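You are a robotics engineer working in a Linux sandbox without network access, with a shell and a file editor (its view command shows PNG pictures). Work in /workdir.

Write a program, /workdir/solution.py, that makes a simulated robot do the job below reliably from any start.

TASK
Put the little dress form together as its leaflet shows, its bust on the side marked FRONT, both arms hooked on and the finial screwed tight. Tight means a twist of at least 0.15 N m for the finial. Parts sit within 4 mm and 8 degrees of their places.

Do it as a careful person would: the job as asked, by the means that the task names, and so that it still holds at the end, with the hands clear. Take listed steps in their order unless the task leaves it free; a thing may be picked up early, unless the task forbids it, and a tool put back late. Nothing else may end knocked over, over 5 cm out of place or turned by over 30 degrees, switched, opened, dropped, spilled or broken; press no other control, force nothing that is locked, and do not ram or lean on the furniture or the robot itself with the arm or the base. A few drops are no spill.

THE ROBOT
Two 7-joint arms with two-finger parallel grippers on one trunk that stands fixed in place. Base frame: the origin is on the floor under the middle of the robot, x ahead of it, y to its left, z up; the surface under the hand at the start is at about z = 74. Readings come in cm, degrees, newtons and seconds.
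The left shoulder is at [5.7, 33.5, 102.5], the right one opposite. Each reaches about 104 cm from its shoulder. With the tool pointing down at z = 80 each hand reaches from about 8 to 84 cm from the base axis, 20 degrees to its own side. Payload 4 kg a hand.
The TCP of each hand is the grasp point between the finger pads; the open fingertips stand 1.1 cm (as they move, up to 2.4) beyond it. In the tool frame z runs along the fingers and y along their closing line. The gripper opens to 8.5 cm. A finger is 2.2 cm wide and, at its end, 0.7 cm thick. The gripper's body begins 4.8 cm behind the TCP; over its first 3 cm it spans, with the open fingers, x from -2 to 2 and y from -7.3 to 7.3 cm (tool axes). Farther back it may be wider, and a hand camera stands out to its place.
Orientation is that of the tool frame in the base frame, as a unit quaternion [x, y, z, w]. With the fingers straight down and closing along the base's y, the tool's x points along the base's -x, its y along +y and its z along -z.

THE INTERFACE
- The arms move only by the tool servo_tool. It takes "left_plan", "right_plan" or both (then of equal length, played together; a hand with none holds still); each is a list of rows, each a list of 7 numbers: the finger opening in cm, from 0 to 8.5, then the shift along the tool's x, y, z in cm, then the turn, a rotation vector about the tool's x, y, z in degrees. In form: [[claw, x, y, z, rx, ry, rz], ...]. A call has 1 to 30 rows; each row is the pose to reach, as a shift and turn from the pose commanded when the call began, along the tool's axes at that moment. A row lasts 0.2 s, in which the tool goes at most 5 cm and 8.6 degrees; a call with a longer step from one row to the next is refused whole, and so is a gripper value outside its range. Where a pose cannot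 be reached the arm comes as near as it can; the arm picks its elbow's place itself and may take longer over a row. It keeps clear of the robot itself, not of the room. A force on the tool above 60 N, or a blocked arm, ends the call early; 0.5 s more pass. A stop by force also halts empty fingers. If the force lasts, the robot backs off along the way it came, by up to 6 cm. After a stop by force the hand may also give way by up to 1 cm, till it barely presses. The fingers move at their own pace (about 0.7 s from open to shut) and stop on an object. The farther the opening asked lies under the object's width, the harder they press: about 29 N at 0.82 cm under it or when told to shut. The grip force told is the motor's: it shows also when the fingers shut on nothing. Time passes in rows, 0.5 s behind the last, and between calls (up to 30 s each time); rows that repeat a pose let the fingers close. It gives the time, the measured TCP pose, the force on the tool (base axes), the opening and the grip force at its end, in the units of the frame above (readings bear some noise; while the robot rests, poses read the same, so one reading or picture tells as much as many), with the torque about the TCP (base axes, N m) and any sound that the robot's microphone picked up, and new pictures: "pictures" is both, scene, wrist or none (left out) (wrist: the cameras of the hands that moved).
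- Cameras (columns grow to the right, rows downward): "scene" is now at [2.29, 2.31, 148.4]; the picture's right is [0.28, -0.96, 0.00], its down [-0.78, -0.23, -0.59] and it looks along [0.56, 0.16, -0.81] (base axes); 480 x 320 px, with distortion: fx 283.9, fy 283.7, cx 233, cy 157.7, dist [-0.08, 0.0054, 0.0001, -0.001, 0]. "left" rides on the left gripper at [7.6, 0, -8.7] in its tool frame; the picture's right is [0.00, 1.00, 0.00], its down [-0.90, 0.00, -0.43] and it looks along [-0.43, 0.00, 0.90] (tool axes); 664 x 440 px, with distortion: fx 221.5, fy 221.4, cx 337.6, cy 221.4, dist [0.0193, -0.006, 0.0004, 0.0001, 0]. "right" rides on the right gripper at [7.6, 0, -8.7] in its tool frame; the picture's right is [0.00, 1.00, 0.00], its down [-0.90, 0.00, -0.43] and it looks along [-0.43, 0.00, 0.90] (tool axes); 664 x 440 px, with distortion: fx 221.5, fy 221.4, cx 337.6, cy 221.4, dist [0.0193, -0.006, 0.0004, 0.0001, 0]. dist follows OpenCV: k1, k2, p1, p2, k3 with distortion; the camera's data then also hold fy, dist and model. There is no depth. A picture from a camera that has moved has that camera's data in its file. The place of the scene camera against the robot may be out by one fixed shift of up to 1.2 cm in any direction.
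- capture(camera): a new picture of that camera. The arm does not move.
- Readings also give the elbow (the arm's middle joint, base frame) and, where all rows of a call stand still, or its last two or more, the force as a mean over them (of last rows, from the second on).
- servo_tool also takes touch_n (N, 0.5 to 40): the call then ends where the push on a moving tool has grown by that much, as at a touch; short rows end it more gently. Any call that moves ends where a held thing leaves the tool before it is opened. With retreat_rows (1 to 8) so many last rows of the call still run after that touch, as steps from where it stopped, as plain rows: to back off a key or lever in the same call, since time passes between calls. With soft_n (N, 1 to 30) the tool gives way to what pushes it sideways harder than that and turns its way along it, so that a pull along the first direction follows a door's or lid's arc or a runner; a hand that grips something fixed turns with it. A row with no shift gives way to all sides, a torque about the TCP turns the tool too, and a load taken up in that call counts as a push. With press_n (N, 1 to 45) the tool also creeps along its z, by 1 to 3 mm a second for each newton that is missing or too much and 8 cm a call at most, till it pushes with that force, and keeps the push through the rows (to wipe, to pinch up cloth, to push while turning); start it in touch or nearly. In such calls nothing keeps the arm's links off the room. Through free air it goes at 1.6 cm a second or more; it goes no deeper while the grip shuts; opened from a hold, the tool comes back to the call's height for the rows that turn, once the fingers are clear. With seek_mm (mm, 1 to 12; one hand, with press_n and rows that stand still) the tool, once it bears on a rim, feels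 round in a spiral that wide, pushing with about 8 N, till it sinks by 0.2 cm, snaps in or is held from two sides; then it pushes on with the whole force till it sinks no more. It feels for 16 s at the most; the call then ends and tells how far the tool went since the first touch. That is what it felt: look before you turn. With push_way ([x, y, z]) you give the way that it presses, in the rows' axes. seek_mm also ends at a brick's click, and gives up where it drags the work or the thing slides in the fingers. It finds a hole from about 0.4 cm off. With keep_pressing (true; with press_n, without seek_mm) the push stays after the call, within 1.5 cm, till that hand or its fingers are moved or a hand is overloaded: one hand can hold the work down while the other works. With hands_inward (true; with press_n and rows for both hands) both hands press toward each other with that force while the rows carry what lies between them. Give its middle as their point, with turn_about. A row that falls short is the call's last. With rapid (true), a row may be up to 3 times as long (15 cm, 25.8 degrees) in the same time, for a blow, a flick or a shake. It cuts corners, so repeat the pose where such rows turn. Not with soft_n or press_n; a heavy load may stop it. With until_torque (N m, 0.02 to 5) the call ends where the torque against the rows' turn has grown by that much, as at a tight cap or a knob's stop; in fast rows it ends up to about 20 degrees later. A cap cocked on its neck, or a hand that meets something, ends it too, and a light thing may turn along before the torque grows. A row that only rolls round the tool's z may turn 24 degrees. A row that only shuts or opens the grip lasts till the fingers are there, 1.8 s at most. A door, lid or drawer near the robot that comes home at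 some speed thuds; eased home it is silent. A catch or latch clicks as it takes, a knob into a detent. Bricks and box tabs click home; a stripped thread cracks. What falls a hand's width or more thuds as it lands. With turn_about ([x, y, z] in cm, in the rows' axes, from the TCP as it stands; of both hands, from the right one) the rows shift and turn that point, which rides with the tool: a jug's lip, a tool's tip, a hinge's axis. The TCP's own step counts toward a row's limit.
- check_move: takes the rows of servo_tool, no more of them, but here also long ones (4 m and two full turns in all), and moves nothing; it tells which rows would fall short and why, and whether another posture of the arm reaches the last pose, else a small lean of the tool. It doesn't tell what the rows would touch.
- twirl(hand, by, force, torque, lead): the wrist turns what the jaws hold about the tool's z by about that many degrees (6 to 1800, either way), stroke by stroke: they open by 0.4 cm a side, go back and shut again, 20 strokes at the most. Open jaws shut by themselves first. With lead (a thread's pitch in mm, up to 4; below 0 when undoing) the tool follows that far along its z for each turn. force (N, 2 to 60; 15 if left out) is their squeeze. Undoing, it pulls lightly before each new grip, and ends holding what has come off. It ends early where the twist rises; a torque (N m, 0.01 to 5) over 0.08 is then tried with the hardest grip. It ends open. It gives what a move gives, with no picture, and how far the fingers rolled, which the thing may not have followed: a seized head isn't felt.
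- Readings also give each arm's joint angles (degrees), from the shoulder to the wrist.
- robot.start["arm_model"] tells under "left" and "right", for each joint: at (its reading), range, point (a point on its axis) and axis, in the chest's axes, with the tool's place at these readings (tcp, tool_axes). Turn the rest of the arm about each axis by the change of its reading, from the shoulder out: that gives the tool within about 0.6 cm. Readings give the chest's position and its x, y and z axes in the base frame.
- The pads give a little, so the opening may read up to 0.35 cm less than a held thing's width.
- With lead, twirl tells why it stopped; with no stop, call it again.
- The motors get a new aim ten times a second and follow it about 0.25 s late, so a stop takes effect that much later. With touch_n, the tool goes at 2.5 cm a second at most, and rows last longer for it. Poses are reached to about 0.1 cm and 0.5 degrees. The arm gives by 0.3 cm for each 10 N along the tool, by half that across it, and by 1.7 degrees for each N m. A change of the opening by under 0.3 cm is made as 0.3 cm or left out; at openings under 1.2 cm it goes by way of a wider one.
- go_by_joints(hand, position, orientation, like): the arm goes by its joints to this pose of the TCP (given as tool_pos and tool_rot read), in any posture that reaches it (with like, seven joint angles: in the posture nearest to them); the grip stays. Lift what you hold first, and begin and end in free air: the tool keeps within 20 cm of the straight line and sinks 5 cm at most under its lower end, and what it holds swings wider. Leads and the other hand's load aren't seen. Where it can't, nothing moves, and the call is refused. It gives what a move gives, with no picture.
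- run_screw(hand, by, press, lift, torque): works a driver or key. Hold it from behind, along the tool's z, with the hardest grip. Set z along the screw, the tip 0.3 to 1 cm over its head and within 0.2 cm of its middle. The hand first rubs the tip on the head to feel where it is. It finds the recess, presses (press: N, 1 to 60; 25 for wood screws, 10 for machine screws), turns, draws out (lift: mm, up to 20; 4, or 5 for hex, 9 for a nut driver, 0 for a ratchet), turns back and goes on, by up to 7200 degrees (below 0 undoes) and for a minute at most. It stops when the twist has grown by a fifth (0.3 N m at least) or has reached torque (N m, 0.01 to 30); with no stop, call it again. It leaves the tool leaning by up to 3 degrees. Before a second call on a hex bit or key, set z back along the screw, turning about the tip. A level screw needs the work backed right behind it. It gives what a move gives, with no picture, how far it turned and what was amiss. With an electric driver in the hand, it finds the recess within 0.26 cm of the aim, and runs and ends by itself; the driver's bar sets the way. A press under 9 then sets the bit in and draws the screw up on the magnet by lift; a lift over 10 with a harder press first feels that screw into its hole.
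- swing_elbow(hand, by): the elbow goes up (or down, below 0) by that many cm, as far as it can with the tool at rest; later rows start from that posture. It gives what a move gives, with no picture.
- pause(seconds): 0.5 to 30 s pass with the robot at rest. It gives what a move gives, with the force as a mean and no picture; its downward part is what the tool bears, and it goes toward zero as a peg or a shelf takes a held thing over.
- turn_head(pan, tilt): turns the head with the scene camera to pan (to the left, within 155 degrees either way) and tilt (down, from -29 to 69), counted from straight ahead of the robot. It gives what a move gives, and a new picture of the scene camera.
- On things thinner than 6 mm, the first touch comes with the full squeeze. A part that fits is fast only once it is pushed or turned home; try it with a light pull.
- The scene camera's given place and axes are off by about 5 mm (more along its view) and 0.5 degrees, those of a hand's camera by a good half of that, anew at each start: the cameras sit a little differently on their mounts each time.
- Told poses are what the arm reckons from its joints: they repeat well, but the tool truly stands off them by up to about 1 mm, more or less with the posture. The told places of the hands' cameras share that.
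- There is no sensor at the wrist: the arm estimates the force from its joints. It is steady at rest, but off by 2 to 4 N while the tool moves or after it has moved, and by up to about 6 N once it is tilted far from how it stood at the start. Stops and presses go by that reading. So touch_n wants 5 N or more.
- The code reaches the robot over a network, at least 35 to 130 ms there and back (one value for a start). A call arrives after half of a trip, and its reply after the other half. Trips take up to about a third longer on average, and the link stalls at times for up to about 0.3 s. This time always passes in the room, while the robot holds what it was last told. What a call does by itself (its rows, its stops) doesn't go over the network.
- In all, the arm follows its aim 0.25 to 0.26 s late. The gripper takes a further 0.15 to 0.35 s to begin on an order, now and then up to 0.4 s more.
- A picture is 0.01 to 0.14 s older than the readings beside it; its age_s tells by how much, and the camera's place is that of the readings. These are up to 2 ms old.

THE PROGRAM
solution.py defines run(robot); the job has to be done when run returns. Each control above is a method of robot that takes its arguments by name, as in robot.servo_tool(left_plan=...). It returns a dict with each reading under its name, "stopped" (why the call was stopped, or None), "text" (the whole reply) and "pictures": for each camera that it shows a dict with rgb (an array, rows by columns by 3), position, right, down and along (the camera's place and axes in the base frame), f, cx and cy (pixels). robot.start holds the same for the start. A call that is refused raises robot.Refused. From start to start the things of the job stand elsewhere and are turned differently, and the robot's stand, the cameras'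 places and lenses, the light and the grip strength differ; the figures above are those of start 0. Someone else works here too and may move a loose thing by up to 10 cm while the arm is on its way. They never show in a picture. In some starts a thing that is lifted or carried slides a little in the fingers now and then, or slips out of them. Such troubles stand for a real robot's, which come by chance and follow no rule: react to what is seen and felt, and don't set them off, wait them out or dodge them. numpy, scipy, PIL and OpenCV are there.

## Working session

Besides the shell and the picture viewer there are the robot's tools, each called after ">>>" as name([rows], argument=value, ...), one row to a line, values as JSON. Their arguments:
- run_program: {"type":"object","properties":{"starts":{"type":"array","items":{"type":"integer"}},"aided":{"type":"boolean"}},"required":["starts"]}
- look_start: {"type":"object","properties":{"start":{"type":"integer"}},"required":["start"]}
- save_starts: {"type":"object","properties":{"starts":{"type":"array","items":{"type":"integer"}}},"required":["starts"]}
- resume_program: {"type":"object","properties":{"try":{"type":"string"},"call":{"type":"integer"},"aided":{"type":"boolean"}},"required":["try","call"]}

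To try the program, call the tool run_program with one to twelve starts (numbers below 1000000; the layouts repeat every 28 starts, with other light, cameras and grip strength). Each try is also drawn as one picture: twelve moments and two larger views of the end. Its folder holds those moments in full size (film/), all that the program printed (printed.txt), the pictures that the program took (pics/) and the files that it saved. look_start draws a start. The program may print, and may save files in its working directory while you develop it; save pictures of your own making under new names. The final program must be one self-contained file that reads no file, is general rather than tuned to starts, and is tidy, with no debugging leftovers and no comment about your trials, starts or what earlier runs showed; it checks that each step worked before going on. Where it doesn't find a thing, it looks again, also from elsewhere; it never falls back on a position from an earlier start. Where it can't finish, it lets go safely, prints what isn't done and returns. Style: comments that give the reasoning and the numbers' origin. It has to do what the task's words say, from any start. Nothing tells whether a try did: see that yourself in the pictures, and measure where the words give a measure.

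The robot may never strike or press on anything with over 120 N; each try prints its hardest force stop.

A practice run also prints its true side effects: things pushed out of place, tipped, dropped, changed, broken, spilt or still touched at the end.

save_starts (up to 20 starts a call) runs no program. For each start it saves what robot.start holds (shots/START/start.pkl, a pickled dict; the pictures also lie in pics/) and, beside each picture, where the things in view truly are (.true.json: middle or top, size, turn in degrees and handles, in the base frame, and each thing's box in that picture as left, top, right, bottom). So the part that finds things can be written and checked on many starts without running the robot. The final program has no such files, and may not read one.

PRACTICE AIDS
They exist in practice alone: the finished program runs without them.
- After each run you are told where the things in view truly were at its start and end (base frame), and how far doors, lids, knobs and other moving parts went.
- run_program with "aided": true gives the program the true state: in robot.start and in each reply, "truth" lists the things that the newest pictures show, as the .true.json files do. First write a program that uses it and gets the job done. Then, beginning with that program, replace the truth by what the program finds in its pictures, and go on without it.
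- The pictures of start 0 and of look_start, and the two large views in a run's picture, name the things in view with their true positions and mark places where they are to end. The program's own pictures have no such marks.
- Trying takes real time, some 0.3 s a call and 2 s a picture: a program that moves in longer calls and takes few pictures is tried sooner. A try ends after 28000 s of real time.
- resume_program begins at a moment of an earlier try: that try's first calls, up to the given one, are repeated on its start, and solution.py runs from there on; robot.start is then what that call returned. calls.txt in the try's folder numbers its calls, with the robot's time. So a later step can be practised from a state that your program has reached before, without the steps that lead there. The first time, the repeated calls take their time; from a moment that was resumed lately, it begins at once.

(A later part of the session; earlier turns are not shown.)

View /workdir/pics/see.png

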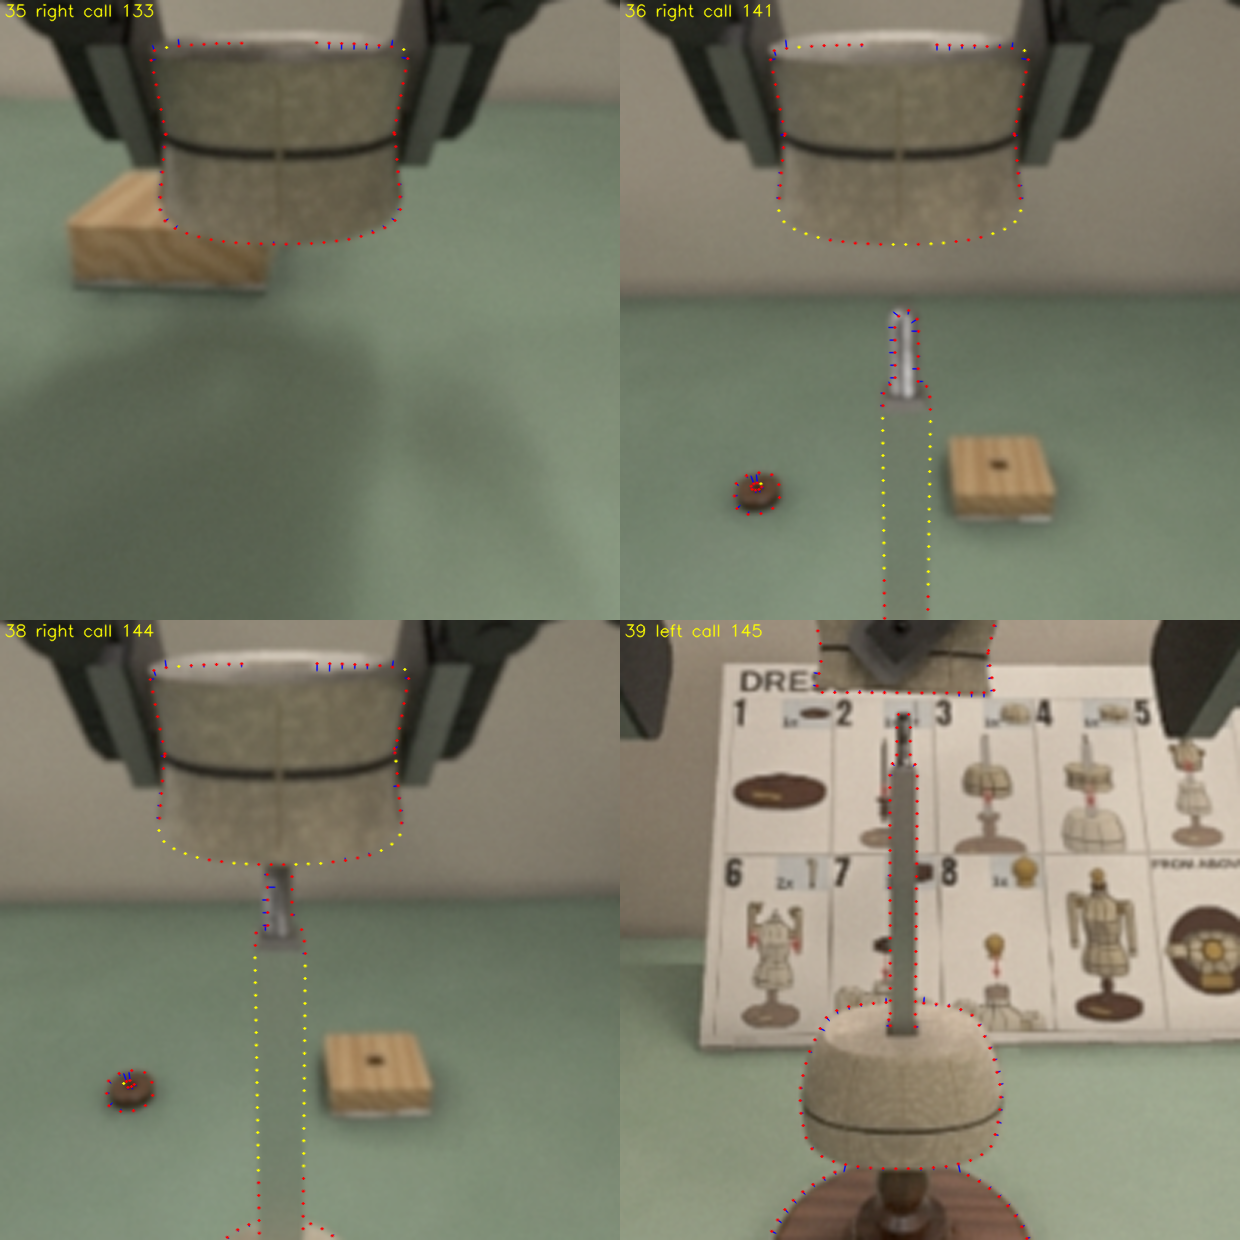

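```bash
cd /workdir && grep "twist" runs/028_start48/dev.txt | awk '{printf "%s/%s ", $4,$5}'; echo; tail -8 runs/028_start48/dev.txt | cut -c1-200; for r in runs/026* runs/027* runs/028* runs/029*; do f=$r/dev.txt; [ -f $f ] || f=$r/printed.txt; echo -n "${r:5}: "; grep "twist" $f | awk '{printf "%s ", $4*100}'; echo; done; grep -h -B6 -A8 "lowered finial: \(0.16\|0.27\|-0.79\)" runs/02[5-9]*/printed.txt runs/02[5-9]*/dev.txt | cut -c1-200
```

```text
0.05/0.49 -0.01/0.46 0.03/0.43 0.03/0.4 0.02/0.38 0.0/0.35 0.04/0.32 0.07/0.29 -0.01/0.26 0.07/0.24 -0.02/0.21 0.08/0.18 0.02/0.15 0.02/0.13 -0.04/0.1 0.05/0.07 -0.01/0.04 0.04/0.01 0.03/0.0 0.0/0.0 0.01/0.0 0.18/0.0 0.12/0.0 0.07/0.0 0.07/0.0 0.1/0.0 0.09/0.0 0.03/0.0 0.11/0.0 -0.02/0.0 
  [567|v102] form foot: sup 0.76/666 ch [-0.02 -0.03 -0.04 -0.01  0.01 -1.34] [63.43 -9.92 75.27] tilt 0.2 yaw 176.4 | err [-0.07  0.08 -0.03] true yaw -91.0 tilt 0
  [567|v102] host finial: sup 0.79/89 ch [ 0.02 -0.02 -0.03  0.01  0.   -0.01] [63.43 -9.96 98.56] tilt 0.1 yaw 41.6 | err [-0.07  0.04 -0.04] true yaw 177.0 tilt 0
LEFT []
[567 t=1285 cpu=202] park left [[  5.9  38.2 -17.6  52.3  -2.
[570 t=1294 cpu=202] park left
[570 t=1294 cpu=202] park right
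END t 1298.2 cpu 202.142912588
== end state 572
026_start11: 
026_start13: 
026_start14: 
026_start15: 
026_start17: 
026_start19: 
026_start21: 
026_start22: 
027_start17: 
027_start19: 
027_start22: 
027_start23: 
027_start24: 
027_start27: 
028_start39: 1 3 0 2 2 1 4 2 10 4 2 2 1 1 3 1 1 2 3 2 1 3 22 
028_start40: 2 2 1 2 3 3 3 4 3 1 2 3 1 1 1 1 3 2 2 2 4 21 
028_start41: -2 6 2 3 1 2 2 2 4 1 3 2 3 2 3 1 2 3 3 2 4 2 21 
028_start42: 1 1 1 5 5 3 3 3 9 5 5 5 2 1 3 4 3 2 2 8 3 17 21 
028_start43: -2 5 -8 4 1 1 5 0 1 6 2 3 2 4 4 2 3 2 1 1 2 25 
028_start45: 4 2 1 2 2 1 2 2 4 0 1 1 3 0 1 0 2 2 2 1 4 34 
028_start46: 
028_start47: 0 0 2 -2 4 1 7 -2 2 3 1 3 4 1 1 1 0 2 4 3 3 32 
028_start48: 5 -1 3 3 2 0 4 7 -1 7 -2 8 2 2 -4 5 -1 4 3 0 1 18 12 7 7 10 9 3 11 -2 
028_start50: 6 -3 1 -4 2 -4 -10 -3 -2 1 2 4 1 1 0 0 1 3 2 5 6 6 23 
028_start51: 2 -2 2 1 2 1 3 2 2 2 1 2 2 2 0 3 1 0 3 3 4 41 
028_start52: 1 3 2 1 5 2 1 3 0 2 2 2 2 3 3 3 4 3 2 1 4 26 
029_start28: 3 5 5 2 4 2 2 -2 4 1 4 3 3 1 2 2 2 3 2 1 3 32 
029_start29: 1 1 2 2 2 5 2 2 2 3 3 1 2 2 3 3 3 1 0 4 3 17 17 25 
029_start30: 0 3 3 1 1 2 1 2 4 2 0 2 3 4 2 1 2 2 3 2 3 11 8 13 20 24 
029_start31: 2 2 3 3 3 3 4 2 3 6 2 2 3 2 3 3 6 5 1 2 4 24 
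029_start32: 4 2 4 2 1 5 2 2 4 5 2 1 1 3 4 0 1 2 3 1 3 14 32 
029_start43: -2 3 4 0 2 4 3 5 2 3 4 -1 3 3 -3 -1 0 0 4 1 2 16 22 
029_start44: 3 -1 3 1 1 3 1 3 2 1 1 2 0 2 2 2 2 2 3 3 5 13 11 12 10 10 15 14 27 
029_start46: -2 5 -3 3 0 3 5 3 5 1 1 2 3 2 3 1 2 2 5 1 5 32 
029_start49: 2 2 0 1 3 0 2 3 1 0 1 2 3 2 2 2 2 3 2 2 3 20 33 
029_start53: 1 2 3 1 1 4 1 2 3 1 1 0 0 2 4 4 2 2 2 3 5 21 
029_start54: 
029_start55: 3 3 3 0 4 3 6 4 -1 0 4 1 4 2 2 2 2 4 2 2 2 17 16 23 
  [437|v99] load finial: sup 0.54/65 ch [ 0.02  0.   -0.01 -0.03  0.47  0.  ] [ 63.48   0.02 100.16] tilt 0.4 yaw -29.9 | err [ 0.18 -0.08  0.16] true yaw -137.0 tilt 130
  [437] miss finial: [ 0.01  0.02 -0.05] [0.06 0.54]
  [441|v101] form foot: sup 0.88/560 ch [-0.07  0.03 -0.    0.   -0.02 -0.32] [63.58 -0.04 75.3 ] tilt 0.2 yaw 179.8 | err [ 0.08 -0.04 -0.  ] true yaw -90.0 tilt 0
  [441|v101] in hand finial: sup 0.52/84 ch [-0.02 -0.03  0.06 -0.11 -0.06 -0.  ] [63.71  0.04 99.56] tilt 0.6 yaw -79.4 | err [ 0.11 -0.16  0.26] true yaw 173.0 tilt 131
  [441|v101] host pole: sup 0.36/8 ch [-0.    0.   -0.   -0.01 -0.02 -0.  ] [63.6  -0.02 86.35] tilt 0.1 yaw -179.8 | err [-0.   -0.02 -0.05] true yaw 0.0 tilt 0
  [441|v101] load finial: sup 0.57/84 ch [ 0.   -0.03  0.01 -0.13  0.07 -0.  ] [63.7   0.06 99.52] tilt 0.8 yaw -79.4 | err [ 0.1  -0.14  0.22] true yaw 173.0 tilt 131
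  [441] lowered finial: 0.27 [ 0.1 -1.4  9.9]
  [445|v103] form foot: sup 0.86/578 ch [ 0.08 -0.03  0.    0.01  0.01 -0.07] [63.5  -0.01 75.3 ] tilt 0.2 yaw 179.8 | err [ 0.   -0.01 -0.  ] true yaw -90.0 tilt 0
  [445|v103] in hand finial: sup 0.59/70 ch [ 0.01  0.   -0.05 -0.1  -0.24 -0.  ] [ 63.52   0.08 100.19] tilt 0.4 yaw -29.7 | err [ 0.12 -0.12  0.19] true yaw -138.0 tilt 131
  [445|v103] host pole: sup 0.64/8 ch [ 0.   -0.   -0.    0.01  0.01 -0.  ] [63.51  0.02 86.35] tilt 0.1 yaw -179.8 | err [ 0.01  0.02 -0.05] true yaw 0.0 tilt 0
  [445|v103] load finial: sup 0.58/70 ch [ 0.02  0.   -0.07 -0.11 -0.2  -0.  ] [ 63.51   0.08 100.17] tilt 0.5 yaw -29.7 | err [ 0.11 -0.12  0.17] true yaw -138.0 tilt 131
  [445] miss finial: [-0.02 -0.04 -0.07] [0.08 0.41]
  [449|v105] form foot: sup 0.80/552 ch [-0.01 -0.05  0.01  0.01  0.   -1.56] [63.51  0.04 75.3 ] tilt 0.2 yaw 178.2 | err [0.01 0.04 0.  ] true yaw -90.0 tilt 0
  [449|v105] in hand finial: sup 0.57/78 ch [ 0.27  0.02 -0.35  0.05  2.35 -0.  ] [63.58  0.35 99.09] tilt 2.6 yaw -79.7 | err [-0.02  0.15 -0.21] true yaw 171.0 tilt 134
  [449|v105] host pole: sup 0.50/3 ch [ 0.01 -0.   -0.    0.01  0.02 -0.  ] [63.51  0.07 86.36] tilt 0.1 yaw 178.6 | err [ 0.01  0.07 -0.04] true yaw -1.0 tilt 0
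--
  [416|v100] load finial: sup 0.46/91 ch [-0.    0.02  0.02  0.06 -0.2  -0.02] [ 63.59 -10.08 100.19] tilt 0.4 yaw 29.8 | err [-0.01  0.02 -0.01] true yaw 64.0 tilt 61
  [416] miss finial: [ 0.03  0.02 -0.05] [0.06 0.32]
  [420|v102] form foot: sup 0.71/378 ch [-0.24 -0.17 -0.01  0.   -0.01  0.08] [63.65 -9.88 75.35] tilt 0.5 yaw -179.7 | err [0.15 0.12 0.05] true yaw -90.0 tilt 0
  [420|v102] in hand finial: sup 0.54/67 ch [-0.1  -0.01  0.21  0.01 -5.64  0.01] [63.72 -9.97 99.35] tilt 5.6 yaw -19.7 | err [ 0.02 -0.07  0.15] true yaw 14.0 tilt 60
  [420|v102] host pole: sup 0.29/4 ch [ 0.01  0.   -0.   -0.    0.05  0.  ] [63.77 -9.86 86.39] tilt 0.3 yaw 179.9 | err [ 0.07  0.04 -0.01] true yaw 0.0 tilt 1
  [420|v102] load finial: sup 0.49/68 ch [-0.09 -0.01  0.28  0.03 -3.37  0.01] [63.74 -9.98 99.44] tilt 3.4 yaw -19.7 | err [ 0.04 -0.08  0.24] true yaw 14.0 tilt 60
  [420] lowered finial: 0.16 [0.5 0.8 2.3]
  [424|v104] form foot: sup 0.89/426 ch [ 0.25  0.19  0.01 -0.    0.01 -0.03] [ 63.4  -10.07  75.36] tilt 0.5 yaw -179.7 | err [-0.1  -0.07  0.06] true yaw -90.0 tilt 0
  [424|v104] in hand finial: sup 0.52/91 ch [ 0.   -0.05 -0.29 -0.03 -3.42  0.03] [ 63.59  -9.93 100.18] tilt 7.1 yaw 30.2 | err [ 0.09  0.07 -0.12] true yaw 64.0 tilt 61
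  [424|v104] host pole: sup 0.38/10 ch [ 0.    0.01  0.   -0.02  0.01  0.  ] [ 63.5  -10.06  86.4 ] tilt 0.3 yaw 179.9 | err [ 0.   -0.06 -0.  ] true yaw 0.0 tilt 0
  [424|v104] load finial: sup 0.50/91 ch [-0.01 -0.05 -0.3  -0.03 -1.33  0.04] [ 63.62  -9.93 100.19] tilt 5.0 yaw 30.1 | err [ 0.12  0.07 -0.11] true yaw 64.0 tilt 61
  [424] miss finial: [ 0.06 -0.13 -0.05] [0.15 4.86]
  [427|v106] form foot: sup 0.86/388 ch [ 0.04 -0.01  0.   -0.    0.01 -0.03] [ 63.36 -10.06  75.36] tilt 0.5 yaw -179.8 | err [-0.14 -0.06  0.06] true yaw -90.0 tilt 0
  [427|v106] in hand finial: sup 0.49/90 ch [ 0.05  0.01 -0.   -0.02 -0.37 -0.01] [ 63.47 -10.12 100.07] tilt 0.7 yaw 29.6 | err [-0.03  0.08 -0.13] true yaw 59.0 tilt 56
  [427|v106] host pole: sup 0.69/10 ch [-0.01 -0.   -0.    0.   -0.05 -0.  ] [ 63.49 -10.05  86.4 ] tilt 0.3 yaw 179.9 | err [-0.01 -0.05 -0.  ] true yaw 0.0 tilt 0
--
  [430|v108] load finial: sup 0.55/94 ch [-0.09 -0.04  0.   -0.06 -0.24  0.04] [ 63.66 -10.11 100.18] tilt 0.5 yaw 30.2 | err [ 0.06  0.09 -0.12] true yaw 59.0 tilt 55
  [430] miss finial: [-0.06 -0.01 -0.03] [0.07 0.45]
  [434|v110] form foot: sup 0.47/363 ch [-0.51 -0.13  0.   -0.   -0.01  0.72] [63.89 -9.96 75.36] tilt 0.5 yaw -179.1 | err [0.39 0.04 0.06] true yaw -90.0 tilt 0
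  [434|v110] in hand finial: sup 0.53/65 ch [ 0.15 -0.06 -0.62 -0.08  2.54  0.06] [63.52 -9.84 98.47] tilt 2.4 yaw -19.8 | err [ 0.02  0.16 -0.63] true yaw 9.0 tilt 55
  [434|v110] host pole: sup 0.00/0 ch [0. 0. 0. 0. 0. 0.] [64.03 -9.95 86.4 ] tilt 0.3 yaw -179.5 | err [0.23 0.05 0.  ] true yaw 0.0 tilt 2
  [434|v110] load finial: sup 0.52/68 ch [ 0.14 -0.05 -0.59 -0.08  2.93  0.05] [63.53 -9.85 98.5 ] tilt 2.8 yaw -19.8 | err [ 0.03  0.15 -0.6 ] true yaw 9.0 tilt 55
  [434] lowered finial: -0.79 [-0.7 -0.1 -0.5]
  [435] TEXT heard: thud, thud
  [436] TEXT heard: thud, thud
  [439|v112] form foot: sup 0.43/509 ch [ 0.01  0.02  0.01 -0.   -0.01 -0.58] [63.88 -9.98 75.37] tilt 0.5 yaw -179.7 | err [0.38 0.02 0.07] true yaw -90.0 tilt 0
  [439|v112] host finial: sup 0.00/96 ch [-0. -0.  0.  0. -0. -0.] [ 64.09 -10.01  99.3 ] tilt 0.3 yaw 30.0 | err [ 47.29 -28.11  98.1 ] true yaw 104.0 tilt 76
Trouble: the finial is not seen on the form.
== state 439: finial
[439 t=936 cpu=203] find_lost
[440 t=937 cpu=203] go_to left <[ 50.  20. 102.] head 90 tilt 0 cam down>
```

```bash
cd /workdir && wc -l src/*.py && cat src/20_view.py
```

```text
   113 src/00_head.py
   107 src/10_solid.py
    42 src/12_hand.py
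   206 src/14_kit.py
   167 src/20_view.py
   115 src/22_fit.py
   178 src/24_survey.py
    99 src/30_chain.py
   350 src/40_rig.py
   210 src/50_eyes.py
   293 src/60_plan.py
   300 src/70_work.py
    54 src/80_main.py
  2234 total
# ---------------------------------------------------------------- pictures

# Colours as (least, most) of log red/green, log blue/green and log green, each taken against the
# table's colour in the same picture, which cancels exposure and colour cast. Read off close-ups.
COLOURS = np.array([
    [(0.13, 0.27), (-0.16, 0.05), (-0.8, 0.6)],     # fabric
    [(0.27, 1.2), (-0.35, 0.2), (-2.5, -0.15)],     # dark wood
    [(0.1, 0.9), (-3.0, -0.35), (-1.5, 0.6)],       # brass
    [(0.08, 0.22), (0.04, 0.25), (-1.0, 0.9)],      # steel
    [(-0.5, 1.0), (-1.0, 0.6), (-5.0, -0.8)],       # a hole
    [(-0.2, 0.3), (-0.2, 0.35), (-5.0, -0.7)],      # the black fingers
    [(-0.06, 0.035), (-0.07, 0.06), (-1.1, 0.5)],   # the table, lit or in shade
])


def resemblance(relative, material):
    """How much colours, divided by the table's, look like a material (0 to 1)."""
    log = np.log(np.maximum(relative, 0.02))
    value = np.stack([log[..., 0] - log[..., 1], log[..., 2] - log[..., 1], log[..., 1]], -1)
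    limits = COLOURS[np.asarray(material, int)]
    if limits.ndim == 3:
        limits = limits[:, None]
    beyond = np.maximum(0, np.maximum(limits[..., 0] - value, value - limits[..., 1]))
    return np.exp(-((beyond / (0.05, 0.08, 0.25)) ** 2).sum(-1))


def table_colour(rgb):
    """The colour of the table: the middle one of the greenest large part of a picture."""
    small = cv2.resize(rgb, None, fx=0.125, fy=0.125, interpolation=cv2.INTER_AREA).reshape(-1, 3)
    small = small[small[:, 1] > 0.55 * np.percentile(small[:, 1], 70)] + 1
    green = np.log(small[:, 1] / small[:, 0])
    return np.median(small[green > np.percentile(green, 96) - 0.05], axis=0)


class View:
    """One picture, with the camera's data. `mount` is the shared correction of its camera."""

    def __init__(self, picture, mount, tool=None, opening=OPEN):
        self.rgb = picture["rgb"].astype(np.float32)
        self.cloth = table_colour(self.rgb)
        told = np.column_stack([picture["right"], picture["down"], picture["along"]])
        self.told = shift(*picture["position"])
        self.told[:3, :3] = Rotation.from_matrix(told).as_matrix()
        self.focus = np.array([picture["f"], picture["fy"]])
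        self.centre = np.array([picture["cx"], picture["cy"]])
        self.dist = np.asarray(picture["dist"], float)
        self.mount, self.tool, self.opening = mount, tool, opening
        self.drift = np.zeros(6)    # a correction for this one picture: the arm is told to 1 mm only
        self.hides = []             # (solid, pose) of the hands, which may stand in front

    @property
    def pose(self):
        return self.told @ from_six(self.mount + self.drift)

    def to_pixels(self, flat):
        """Pixels of points on the plane one unit before the lens (OpenCV's lens model)."""
        k1, k2, p1, p2, k3 = self.dist
        x, y = flat[..., 0], flat[..., 1]
        r = x * x + y * y
        grow = 1 + r * (k1 + r * (k2 + r * k3))
        return np.stack([x * grow + 2 * p1 * x * y + p2 * (r + 2 * x * x),
                         y * grow + p1 * (r + 2 * y * y) + 2 * p2 * x * y], -1) * self.focus + self.centre

    def to_flat(self, pixels):
        flat = (pixels - self.centre) / self.focus
        for _ in range(6):
            flat = flat + (pixels - self.to_pixels(flat)) / self.focus
        return flat

    def project(self, points, border=2):
        """Pixels of points of the base frame, and which of them are in the picture."""
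        seen = put(inv(self.pose), points)
        flat = seen[..., :2] / np.maximum(seen[..., 2:], 1e-3)
        pixels = self.to_pixels(np.clip(flat, -1.8, 1.8))
        size = np.array(self.rgb.shape[1::-1])
        return pixels, (seen[..., 2] > 1) & ((pixels >= border) & (pixels < size - 1 - border)).all(-1)

    def rays(self, flat):
        rays = np.c_[flat, np.ones(len(flat))] @ self.pose[:3, :3].T
        return rays / np.linalg.norm(rays, axis=1)[:, None]

    def cast(self, flat, things):
        """Depth, material and index of the first of `things` on each sight line."""
        rays, eye = self.rays(flat), self.pose[:3, 3]
        depth, material, index = np.full(len(rays), np.inf), np.full(len(rays), -1), np.full(len(rays), -1)
        for k, (solid, pose) in enumerate(things):
            d, m = solid.hit(put(inv(pose), eye), rays @ pose[:3, :3])
            first = d < depth
            depth[first], material[first], index[first] = d[first], m[first], k
        return depth, material, index

    def sample(self, image, pixels):
        pixels = np.asarray(pixels, np.float32)
        return np.stack([ndimage.map_coordinates(layer, [pixels[..., 1], pixels[..., 0]], order=1, mode="nearest")
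                         for layer in np.moveaxis(np.atleast_3d(image), 2, 0)], -1)


def outline(view, solid, pose, others, spacing=2.5):
    """The points of a solid's outline that the view ought to show as edges.

    A row holds a point in the solid's frame, its outward direction in the picture, and its material.
    """
    in_camera = inv(view.pose) @ pose
    found = []
    for k, corners in enumerate(solid.corners):
        seen = put(in_camera, corners)
        if seen[:, 2].min() < 0.5:
            continue
        flat = seen[:, :2] / seen[:, 2:]
        a = cv2.convexHull(flat.astype(np.float32) * 200, returnPoints=False)[:, 0]
        b = np.roll(a, -1)
        side = flat[b] - flat[a]
        length = np.linalg.norm(side, axis=1) + 1e-12
        run = np.r_[0, np.cumsum(length)]
        count = int(np.clip(run[-1] * view.focus[0] / spacing, 8, 400))
        at = (np.arange(count) + 0.5) * run[-1] / count
        e = np.searchsorted(run, at) - 1
        t = (at - run[e]) / length[e]
        t = t * seen[a[e], 2] / (t * seen[a[e], 2] + (1 - t) * seen[b[e], 2])    # undo the perspective
        found.append(np.c_[corners[a[e]] + t[:, None] * (corners[b[e]] - corners[a[e]]),
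                           side[e, 1] / length[e], -side[e, 0] / length[e], np.full(count, solid.materials[k])])
    found = np.vstack(found) if found else np.zeros((0, 6))
    found = found[view.project(put(pose, found[:, :3]), border=6)[1]]
    seen, normal, material = put(in_camera, found[:, :3]), found[:, 3:5], found[:, 5]
    flat, distance = seen[:, :2] / seen[:, 2:], np.linalg.norm(seen, axis=1)
    things = [(solid, pose), *others, *view.hides]
    # An edge shows if its own material lies inside it, and something else, farther off, outside.
    keep = np.ones(len(found), bool)
    for step in (-2.0, -0.7, 0.7, 2.5):
        rows = np.flatnonzero(keep)
        depth, met, index = view.cast(flat[rows] + normal[rows] * step / view.focus[0], things)
        if step < 0:
            keep[rows] = (index == 0) & (met == material[rows])
        else:
            slack = 0.25 + 3 * step * distance[rows] / view.focus[0]
            keep[rows] = (met != material[rows]) & (depth > distance[rows] - slack)
    return found[keep]


# Brightness edges also come from shadows, so the two colour differences count three times as much.
OPPONENT = np.array([[0.35, 0.45, 0.2], [3.0, -3.0, 0.0], [-0.75, -0.75, 1.5]]).T


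def find_edges(view, pixels, normal, material, reach):
    """How far out along its normal each outline point's edge is seen (px), and how clearly (0 to 1)."""
    steps = np.arange(-reach - 3, reach + 3.01, 0.5)
    along = np.c_[-normal[:, 1], normal[:, 0]]
    line = pixels[:, None] + steps[:, None] * normal[:, None]
    colour = sum(view.sample(view.rgb, line + s * along[:, None]) for s in (-1.0, 0.0, 1.0)) / 3
    fitting = resemblance(colour / view.cloth, material)
    value = colour @ OPPONENT
    n = len(steps) - 12
    inner, outer = (sum(value[:, k:k + n] for k in ks) / 3 for ks in ((3, 4, 5), (7, 8, 9)))
    strength = np.linalg.norm(outer - inner, axis=2)
    inside, outside = (sum(fitting[:, k:k + n] for k in ks) / 3 for ks in ((1, 2, 3), (9, 10, 11)))
    score = np.sqrt(strength) * (0.1 + inside) * (1.3 - outside) * np.exp(-0.5 * (steps[6:-6] / reach) ** 2)
    peak = np.ones_like(score, bool)
    peak[:, 1:] &= strength[:, 1:] >= strength[:, :-1]
    peak[:, :-1] &= strength[:, :-1] >= strength[:, 1:]
    peak[:, [0, -1]] = False
    best, rows = (score * peak).argmax(1).clip(1, n - 2), np.arange(len(score))
    low, top, high = (strength[rows, best + k] for k in (-1, 0, 1))
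    offset = steps[6 + best] + 0.25 * (high - low) / np.maximum(2 * top - low - high, 1e-3)
    clear = peak[rows, best] * np.clip((top / view.cloth[1] - 0.05) / 0.12, 0, 1)
    return offset.clip(-reach, reach), clear * np.clip(0.2 + 1.6 * inside[rows, best], 0, 1)
```

```bash
cd /workdir && cat src/70_work.py
```

```text
# ---------------------------------------------------------------- handling the parts

TOUCH = 7.0         # N; the force reading wanders by up to 4 N on the move
ENTRY = 0.7         # a part is lined up this far over its entry
TIGHT = 0.15        # N m, from the task
PRESS = 0.65        # aiming this much too low presses with some 6.5 N, so that the foot does not turn along


class Fitter(Planner):
    """Takes the parts and puts them on the form."""

    tight = False

    def close_on(self, hand, grasp):
        """Shuts the fingers, and tells whether they stopped at the part's width."""
        self.grip(hand, 0.0)
        return abs(hand.gap - grasp.width + 0.1) < grasp.play

    def take_charge(self, hand, thing, held, final):
        hand.load, hand.held, hand.width, hand.final, thing.pose = thing, held, hand.gap, final, None

    def let_go(self, hand, spare=NARROW):
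        """Opens the fingers. Gives the part and the pose in which it was left."""
        thing, pose, hand.load = hand.load, hand.tool @ hand.held, None
        self.grip(hand, hand.width + spare)
        return thing, pose

    def pick(self, thing, hand, grasp):
        before = thing.pose
        self.grip(hand, OPEN)
        self.go_to(hand, *self.table_way(thing.solid, thing.pose, grasp))
        self.servo(hand, [hand.aim])
        self.recheck(self.look(hand), thing)
        if np.linalg.norm(thing.middle - put(before, thing.solid.middle)) > 0.6:
            raise Moved(f"the {thing.name} has shifted")
        over, at = self.table_way(thing.solid, thing.pose, grasp)
        opening = grasp.width + self.spare(thing, (over, at), grasp.width)
        self.grip(hand, opening)
        self.move_free(hand, self.true_aim(hand, over))
        up = hand.aim
        stopped = self.move(hand, shift(z=at[2, 3] - hand.tool[2, 3]) @ up, 0.4, touch_n=TOUCH)
        if (stopped and hand.tool[2, 3] > at[2, 3] + 0.3) or not self.close_on(hand, grasp):
            found = "met something on the way down" if stopped else f"shut to {hand.gap:.1f} cm"
            on_edge = thing.kind == "pole" and abs(hand.gap - np.sqrt(2)) < 0.2      # its shaft's diagonal
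            thing.pose = thing.pose @ turn(z=45) if on_edge else None
            self.dead_ends.append((hand, over))
            self.grip(hand, opening)
            self.move_free(hand, up)
            raise Moved(f"the fingers {found} at the {thing.name}")
        self.take_charge(hand, thing, inv(at) @ thing.pose, grasp.final)
        self.move_free(hand, up, 1.0)
        self.check_grasp(hand, [self.look(hand)])

    def put_down(self, hand, pose):
        thing = hand.load
        over, at = self.table_way(thing.solid, pose, hand.grasp)
        self.go_to(hand, over, at)
        up = hand.aim
        if not self.move(hand, shift(z=0.6) @ at, 0.5, touch_n=TOUCH):
            self.move(hand, shift(z=-0.15) @ at, 0.1, touch_n=TOUCH)
        _, left = self.let_go(hand, self.spare(thing, (over, at), hand.width))
        thing.pose = placed(pose, (*left[:2, 3], pose[2, 3]))
        self.move_free(hand, up, 1.0)
        self.grip(hand, OPEN)
        self.recheck(self.look(hand), thing)

    def set_aside(self, hand):
        """Puts the load down wherever there is room for it."""
        best = self.choose_spot(hand, hand.load, hand.grasp)
        if best is None:
            raise Trouble(f"no place is found for the {hand.load.name}")
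        self.put_down(hand, best[1])

    def hand_over(self, giver, pose, grasp):
        thing, taker = giver.load, self.other(giver)
        self.go_to(giver, pose, pose @ shift(z=-BACK_OFF))
        self.grip(taker, OPEN)
        at = giver.tool @ giver.held @ grasp.tool
        self.go_to(taker, at @ shift(z=-BACK_OFF), at, fellow=giver.joints)
        self.servo(taker, [taker.aim])
        if not self.check_grasp(giver, [self.look(giver), self.look(taker)]):
            raise Trouble(f"the {thing.name} is not seen as it should sit in the hand")
        self.take_hold(taker, thing, grasp, giver.tool @ giver.held @ grasp.tool)
        _, part = self.let_go(giver)
        self.take_charge(taker, thing, inv(taker.tool) @ part, grasp.final)
        self.move_free(giver, giver.aim @ shift(z=-BACK_OFF), 1.0)
        self.grip(giver, OPEN)
        self.check_grasp(taker, [self.look(taker), self.look(giver)])
        self.park(giver)

    # ------------------------------------------------------------ at the form

    def watch(self, worker, way, joint, *groups):
        """Brings the free hand's camera to where it sees the form, and these groups of points at a joint."""
        watcher = self.other(worker)
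        groups = (*groups, skins((t.solid, t.pose) for t in self.things.values() if t.fitted))
        pose = self.viewpoint(watcher, way, [group[::len(group) // 60 + 1] for group in groups], joint)
        if pose is None:
            raise Trouble("the free hand finds no place to watch from")
        self.grip(watcher, OPEN)
        self.go_to(watcher, pose, fellow=worker.joints)
        self.servo(watcher, [watcher.aim])

    def attend(self, hand, seat):
        """Brings the part over its seat, and the other hand's camera to the side of it."""
        thing = hand.load
        way = self.form_way(thing, seat, inv(hand.held))
        self.go_to(hand, *way)
        joint = (seat.host.pose @ seat.offset)[:3, 3]
        if thing.kind not in ("pole", "arm"):       # all others first meet the pole's top
            joint = joint + way_in(thing.kind) * UP
        host = put(seat.host.pose, seat.host.solid.skin)
        entry = host[np.argsort(np.linalg.norm(host - joint, axis=1))[:120]]
        self.watch(hand, way, joint, skins(hand.carried()), entry)

    def line_up(self, hand, seat):
        """Steers the part to stand just over its entry. Gives the way from there to the seat."""
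        thing, watcher, planned = hand.load, self.other(hand), hand.held
        for attempt in range(5):
            views = [self.look(hand), self.look(watcher)]
            self.measure(views, seat.host, hand)
            place, part = seat.host.pose @ seat.offset, hand.tool @ hand.held
            if thing.kind in FRONTED and not attempt and better_reversed(thing.solid, part, views, self.known()) > 0.02:
                hand.held = hand.held @ turn(z=180)
                raise Moved(f"the {thing.name} faces the other way")
            slid, turned_by = gap(planned, hand.held)
            if slid > 0.6 or turned_by > 6:
                raise Moved(f"the {thing.name} has shifted in the fingers")
            goal = place @ shift(z=way_in(thing.kind) + ENTRY)
            tip = (0, 0, -PEG if thing.kind == "arm" else 0)
            miss = put(goal, tip) - put(part, tip)
            self.note("miss", thing, miss, gap(part, goal))
            # The arm itself lands within about half a millimetre, so the demand eases as it tries.
            if np.linalg.norm(miss[:2]) < 0.05 + 0.025 * attempt and abs(miss[2]) < 0.3 and gap(part, goal)[1] < 1:
                return place[:3, 3] - part[:3, 3]
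            if np.linalg.norm(miss) > ABOVE + 1.5:
                break
            self.move_free(hand, self.true_aim(hand, goal @ inv(hand.held)), 0.5)
        raise Moved(f"the {thing.name} does not come into line with the form")

    def press_home(self, hand, way):
        """Feels its way down, slowly at the entry and at the seat. Gives the height still left."""
        start, top, depth = hand.aim, hand.tool[2, 3], -way[2]
        stages = [(2.2, 0.1), (depth - 0.5, 0.5)] if depth > 3.5 else []
        for down, step in stages + [(depth + 0.4, 0.1)]:
            if self.move(hand, shift(*(way * down / depth)) @ start, step, touch_n=2 * TOUCH):
                break
        left = hand.tool[2, 3] - (top - depth)
        if left < 0.25:
            self.move(hand, shift(z=-0.6) @ hand.aim, 0.05, touch_n=12)
        return left

    def start_thread(self, hand, way):
        """Sets the finial on its stud and gives it a first turn. Gives its height over the thread's start."""
        pole = self.things["pole"]
        # The arm yields by 0.75 mm a newton, so aiming 3 mm too low presses with 4 N.
        self.move(hand, shift(*(way + (THREAD - 0.3) * UP)) @ hand.aim, 0.1, touch_n=2 * TOUCH)
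        axis = shift(*(hand.tool @ hand.held)[:3, 3])
        self.stroke(hand, axis, inv(axis) @ hand.aim, 0, -STROKE / 2)
        self.measure([self.look(hand), self.look(self.other(hand))], pole, hand)
        return (inv(pole.pose @ SEATS["finial"][1]) @ hand.tool @ hand.held)[2, 3] - THREAD

    def insert(self, hand, seat):
        thing, watcher = hand.load, self.other(hand)
        lower, over = (self.start_thread, THREAD) if thing.kind == "finial" else (self.press_home, 0.0)
        self.attend(hand, seat)
        for _ in range(3):
            way, start = self.line_up(hand, seat), hand.aim
            try:
                left = lower(hand, way)
            except Slipped as trouble:      # once on the pole it may well have slid home: that is seen below
                print(f"On the form {trouble}.")
                self.grip(hand, hand.width + 1.2)
                break
            self.note("lowered", thing, left, hand.force)
            if left < (0.12 if over else 0.25):
                self.let_go(hand)
                break
            self.move_free(hand, placed(hand.aim, start[:3, 3]), 0.5)
            self.move_free(hand, start)
        else:
            self.move_free(hand, shift(z=ABOVE) @ start)
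            raise Trouble(f"the {thing.name} sticks {left:.1f} cm over its place")
        # The pole is the same on all four sides, so its frame is made to follow the foot's.
        offset = SEATS["pole"][1] if thing.kind == "pole" else seat.offset
        thing.pose, thing.fitted = seat.host.pose @ offset @ shift(z=over), True
        self.move_free(hand, hand.aim @ shift(z=-BACK_OFF), 1.0)
        self.grip(hand, OPEN)
        if not self.measure([self.look(hand), self.look(watcher)], thing):
            thing.pose, thing.fitted = None, False
            raise Moved(f"the {thing.name} is not seen on the form")
        self.park(watcher)      # it came last, so it leaves first: else the arms may shut each other in

    # ------------------------------------------------------------ screwing the finial down

    def stroke(self, hand, axis, tool, first, last):
        """Swings the tool round the z of `axis`. Twirl would need an upright hand, which is out of reach."""
        spins = np.linspace(first, last, int(abs(last - first) / 8.4) + 2)[1:]
        self.servo(hand, [axis @ turn(z=spin) @ tool for spin in spins])

    def take_hold(self, hand, thing, grasp, at):
        """Moves in along the fingers to the pose `at`, and shuts them on a part of the form."""
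        self.grip(hand, grasp.width + SPARE)
        self.move_free(hand, self.true_aim(hand, at @ shift(z=-BACK_OFF + 1.5)))
        if self.move(hand, self.true_aim(hand, at), 0.4, touch_n=TOUCH) or not self.close_on(hand, grasp):
            self.draw_back(hand, grasp.width + SPARE, at)
            raise Trouble(f"the {hand.name} hand did not get hold of the {thing.name}")

    def draw_back(self, hand, opening, at=None):
        self.grip(hand, opening)
        self.move_free(hand, (hand.aim if at is None else at) @ shift(z=-BACK_OFF), 1.0)
        self.grip(hand, OPEN)

    def screw_gap(self):
        """How far the finial is known to stand over its seat."""
        return (inv(self.things["pole"].pose @ SEATS["finial"][1]) @ self.things["finial"].pose)[2, 3]

    def run_down(self, hand, grasp, seat):
        """Turns the gripped finial stroke by stroke. Gives the greatest twist that one ended against."""
        height, twists = max(0.0, self.screw_gap()), [0.0]
        axis = placed(seat.host.pose @ seat.offset, self.things["finial"].pose[:3, 3] - height * UP)
        tool = turn(z=-STROKE / 2) @ shift(z=-height) @ inv(axis) @ hand.aim
        # A stroke ends slowly: a fast arm swings past its aim, and coming back it takes the twist off.
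        spins = np.r_[np.linspace(STROKE / 2, 4 - STROKE / 2, 13), np.linspace(3.2, 0, 5) - STROKE / 2]
        sink = PITCH * STROKE / 360
        for _ in range(int(height / sink) + 12):
            height = max(0.0, height - sink)
            self.servo(hand, [axis @ turn(z=spin) @ shift(z=height - PRESS) @ tool for spin in (spins[0], *spins)])
            # The torque reads up to 0.3 N m off after a move, but its drop as the fingers open is true.
            loaded = hand.torque[2]
            self.grip(hand, grasp.width + 1.0)
            twists.append(loaded - hand.torque[2])
            self.note("twist", self.things["finial"], twists[-1], height)
            if twists[-1] > TIGHT + 0.05 or sorted(twists)[-2] > TIGHT + 0.02:     # that drop scatters by 0.02
                break
            self.stroke(hand, axis, shift(z=height) @ tool, -STROKE / 2, STROKE / 2)
            if not self.close_on(hand, grasp):
                break
        self.things["finial"].pose = axis @ shift(z=height)
        return max(twists)

    def tighten(self):
        """Screws the finial down, and checks both its twist and that it has come onto the cap."""
        finial = self.things["finial"]
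        hand, grasp, seat = self.choose_turner()

        def first_grip():
            return placed(seat.host.pose @ seat.offset, finial.pose[:3, 3]) @ turn(z=STROKE / 2) @ grasp.tool

        way = [first_grip() @ shift(z=-BACK_OFF), first_grip(), *self.form_way(finial, seat, grasp.tool)[3:]]
        self.go_to(hand, *way)
        self.watch(hand, way, finial.pose[:3, 3], put(finial.pose, finial.solid.skin))
        self.check_finial()
        self.take_hold(hand, finial, grasp, first_grip())
        try:
            twist = self.run_down(hand, grasp, seat)
        finally:
            self.draw_back(hand, grasp.width + 1.2)
        self.check_finial()
        self.tight = twist > TIGHT + 0.02 and self.screw_gap() < 0.15
        if not self.tight:
            raise Trouble(f"the finial stands {self.screw_gap():.2f} cm over the cap and takes {twist:.2f} N m")

    def check_finial(self):
        finial = self.things["finial"]
        if not self.measure([self.look(hand) for hand in self.hands.values()], finial):
            finial.pose, finial.fitted = None, False
            raise Moved("the finial is not seen on the form")

    # ------------------------------------------------------------ step by step

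    def done(self, thing):
        return thing.fitted and (self.tight or thing.kind != "finial")

    def advance(self, thing):
        """Takes a part one step further from wherever it is."""
        if self.lost() or self.astray:
            self.find_lost()
            if thing in self.lost():
                raise Trouble(f"the {thing.name} is not found")
            if self.astray or self.things["foot"] in self.lost():
                raise Trouble("the foot is not found")
        hand = self.holder(thing)
        if thing.fitted:
            self.tighten()
            return
        if hand is None:
            self.pick(thing, *self.choose_pick(thing))
            return
        grasp = hand.grasp
        if best := hand.final and self.choose_seat(hand, thing, grasp.tool, grasp.width):
            self.insert(hand, best[1])
        elif best := thing.kind == "arm" and self.choose_hand_over(hand, thing, grasp, self.seating_costs(thing)):
            self.hand_over(hand, *best[1])
        elif best := self.choose_spot(hand, thing, grasp, self.seating_costs(thing)):
            self.put_down(hand, best[1])
        else:
            raise Trouble(f"no way is found to go on with the {thing.name}")
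```

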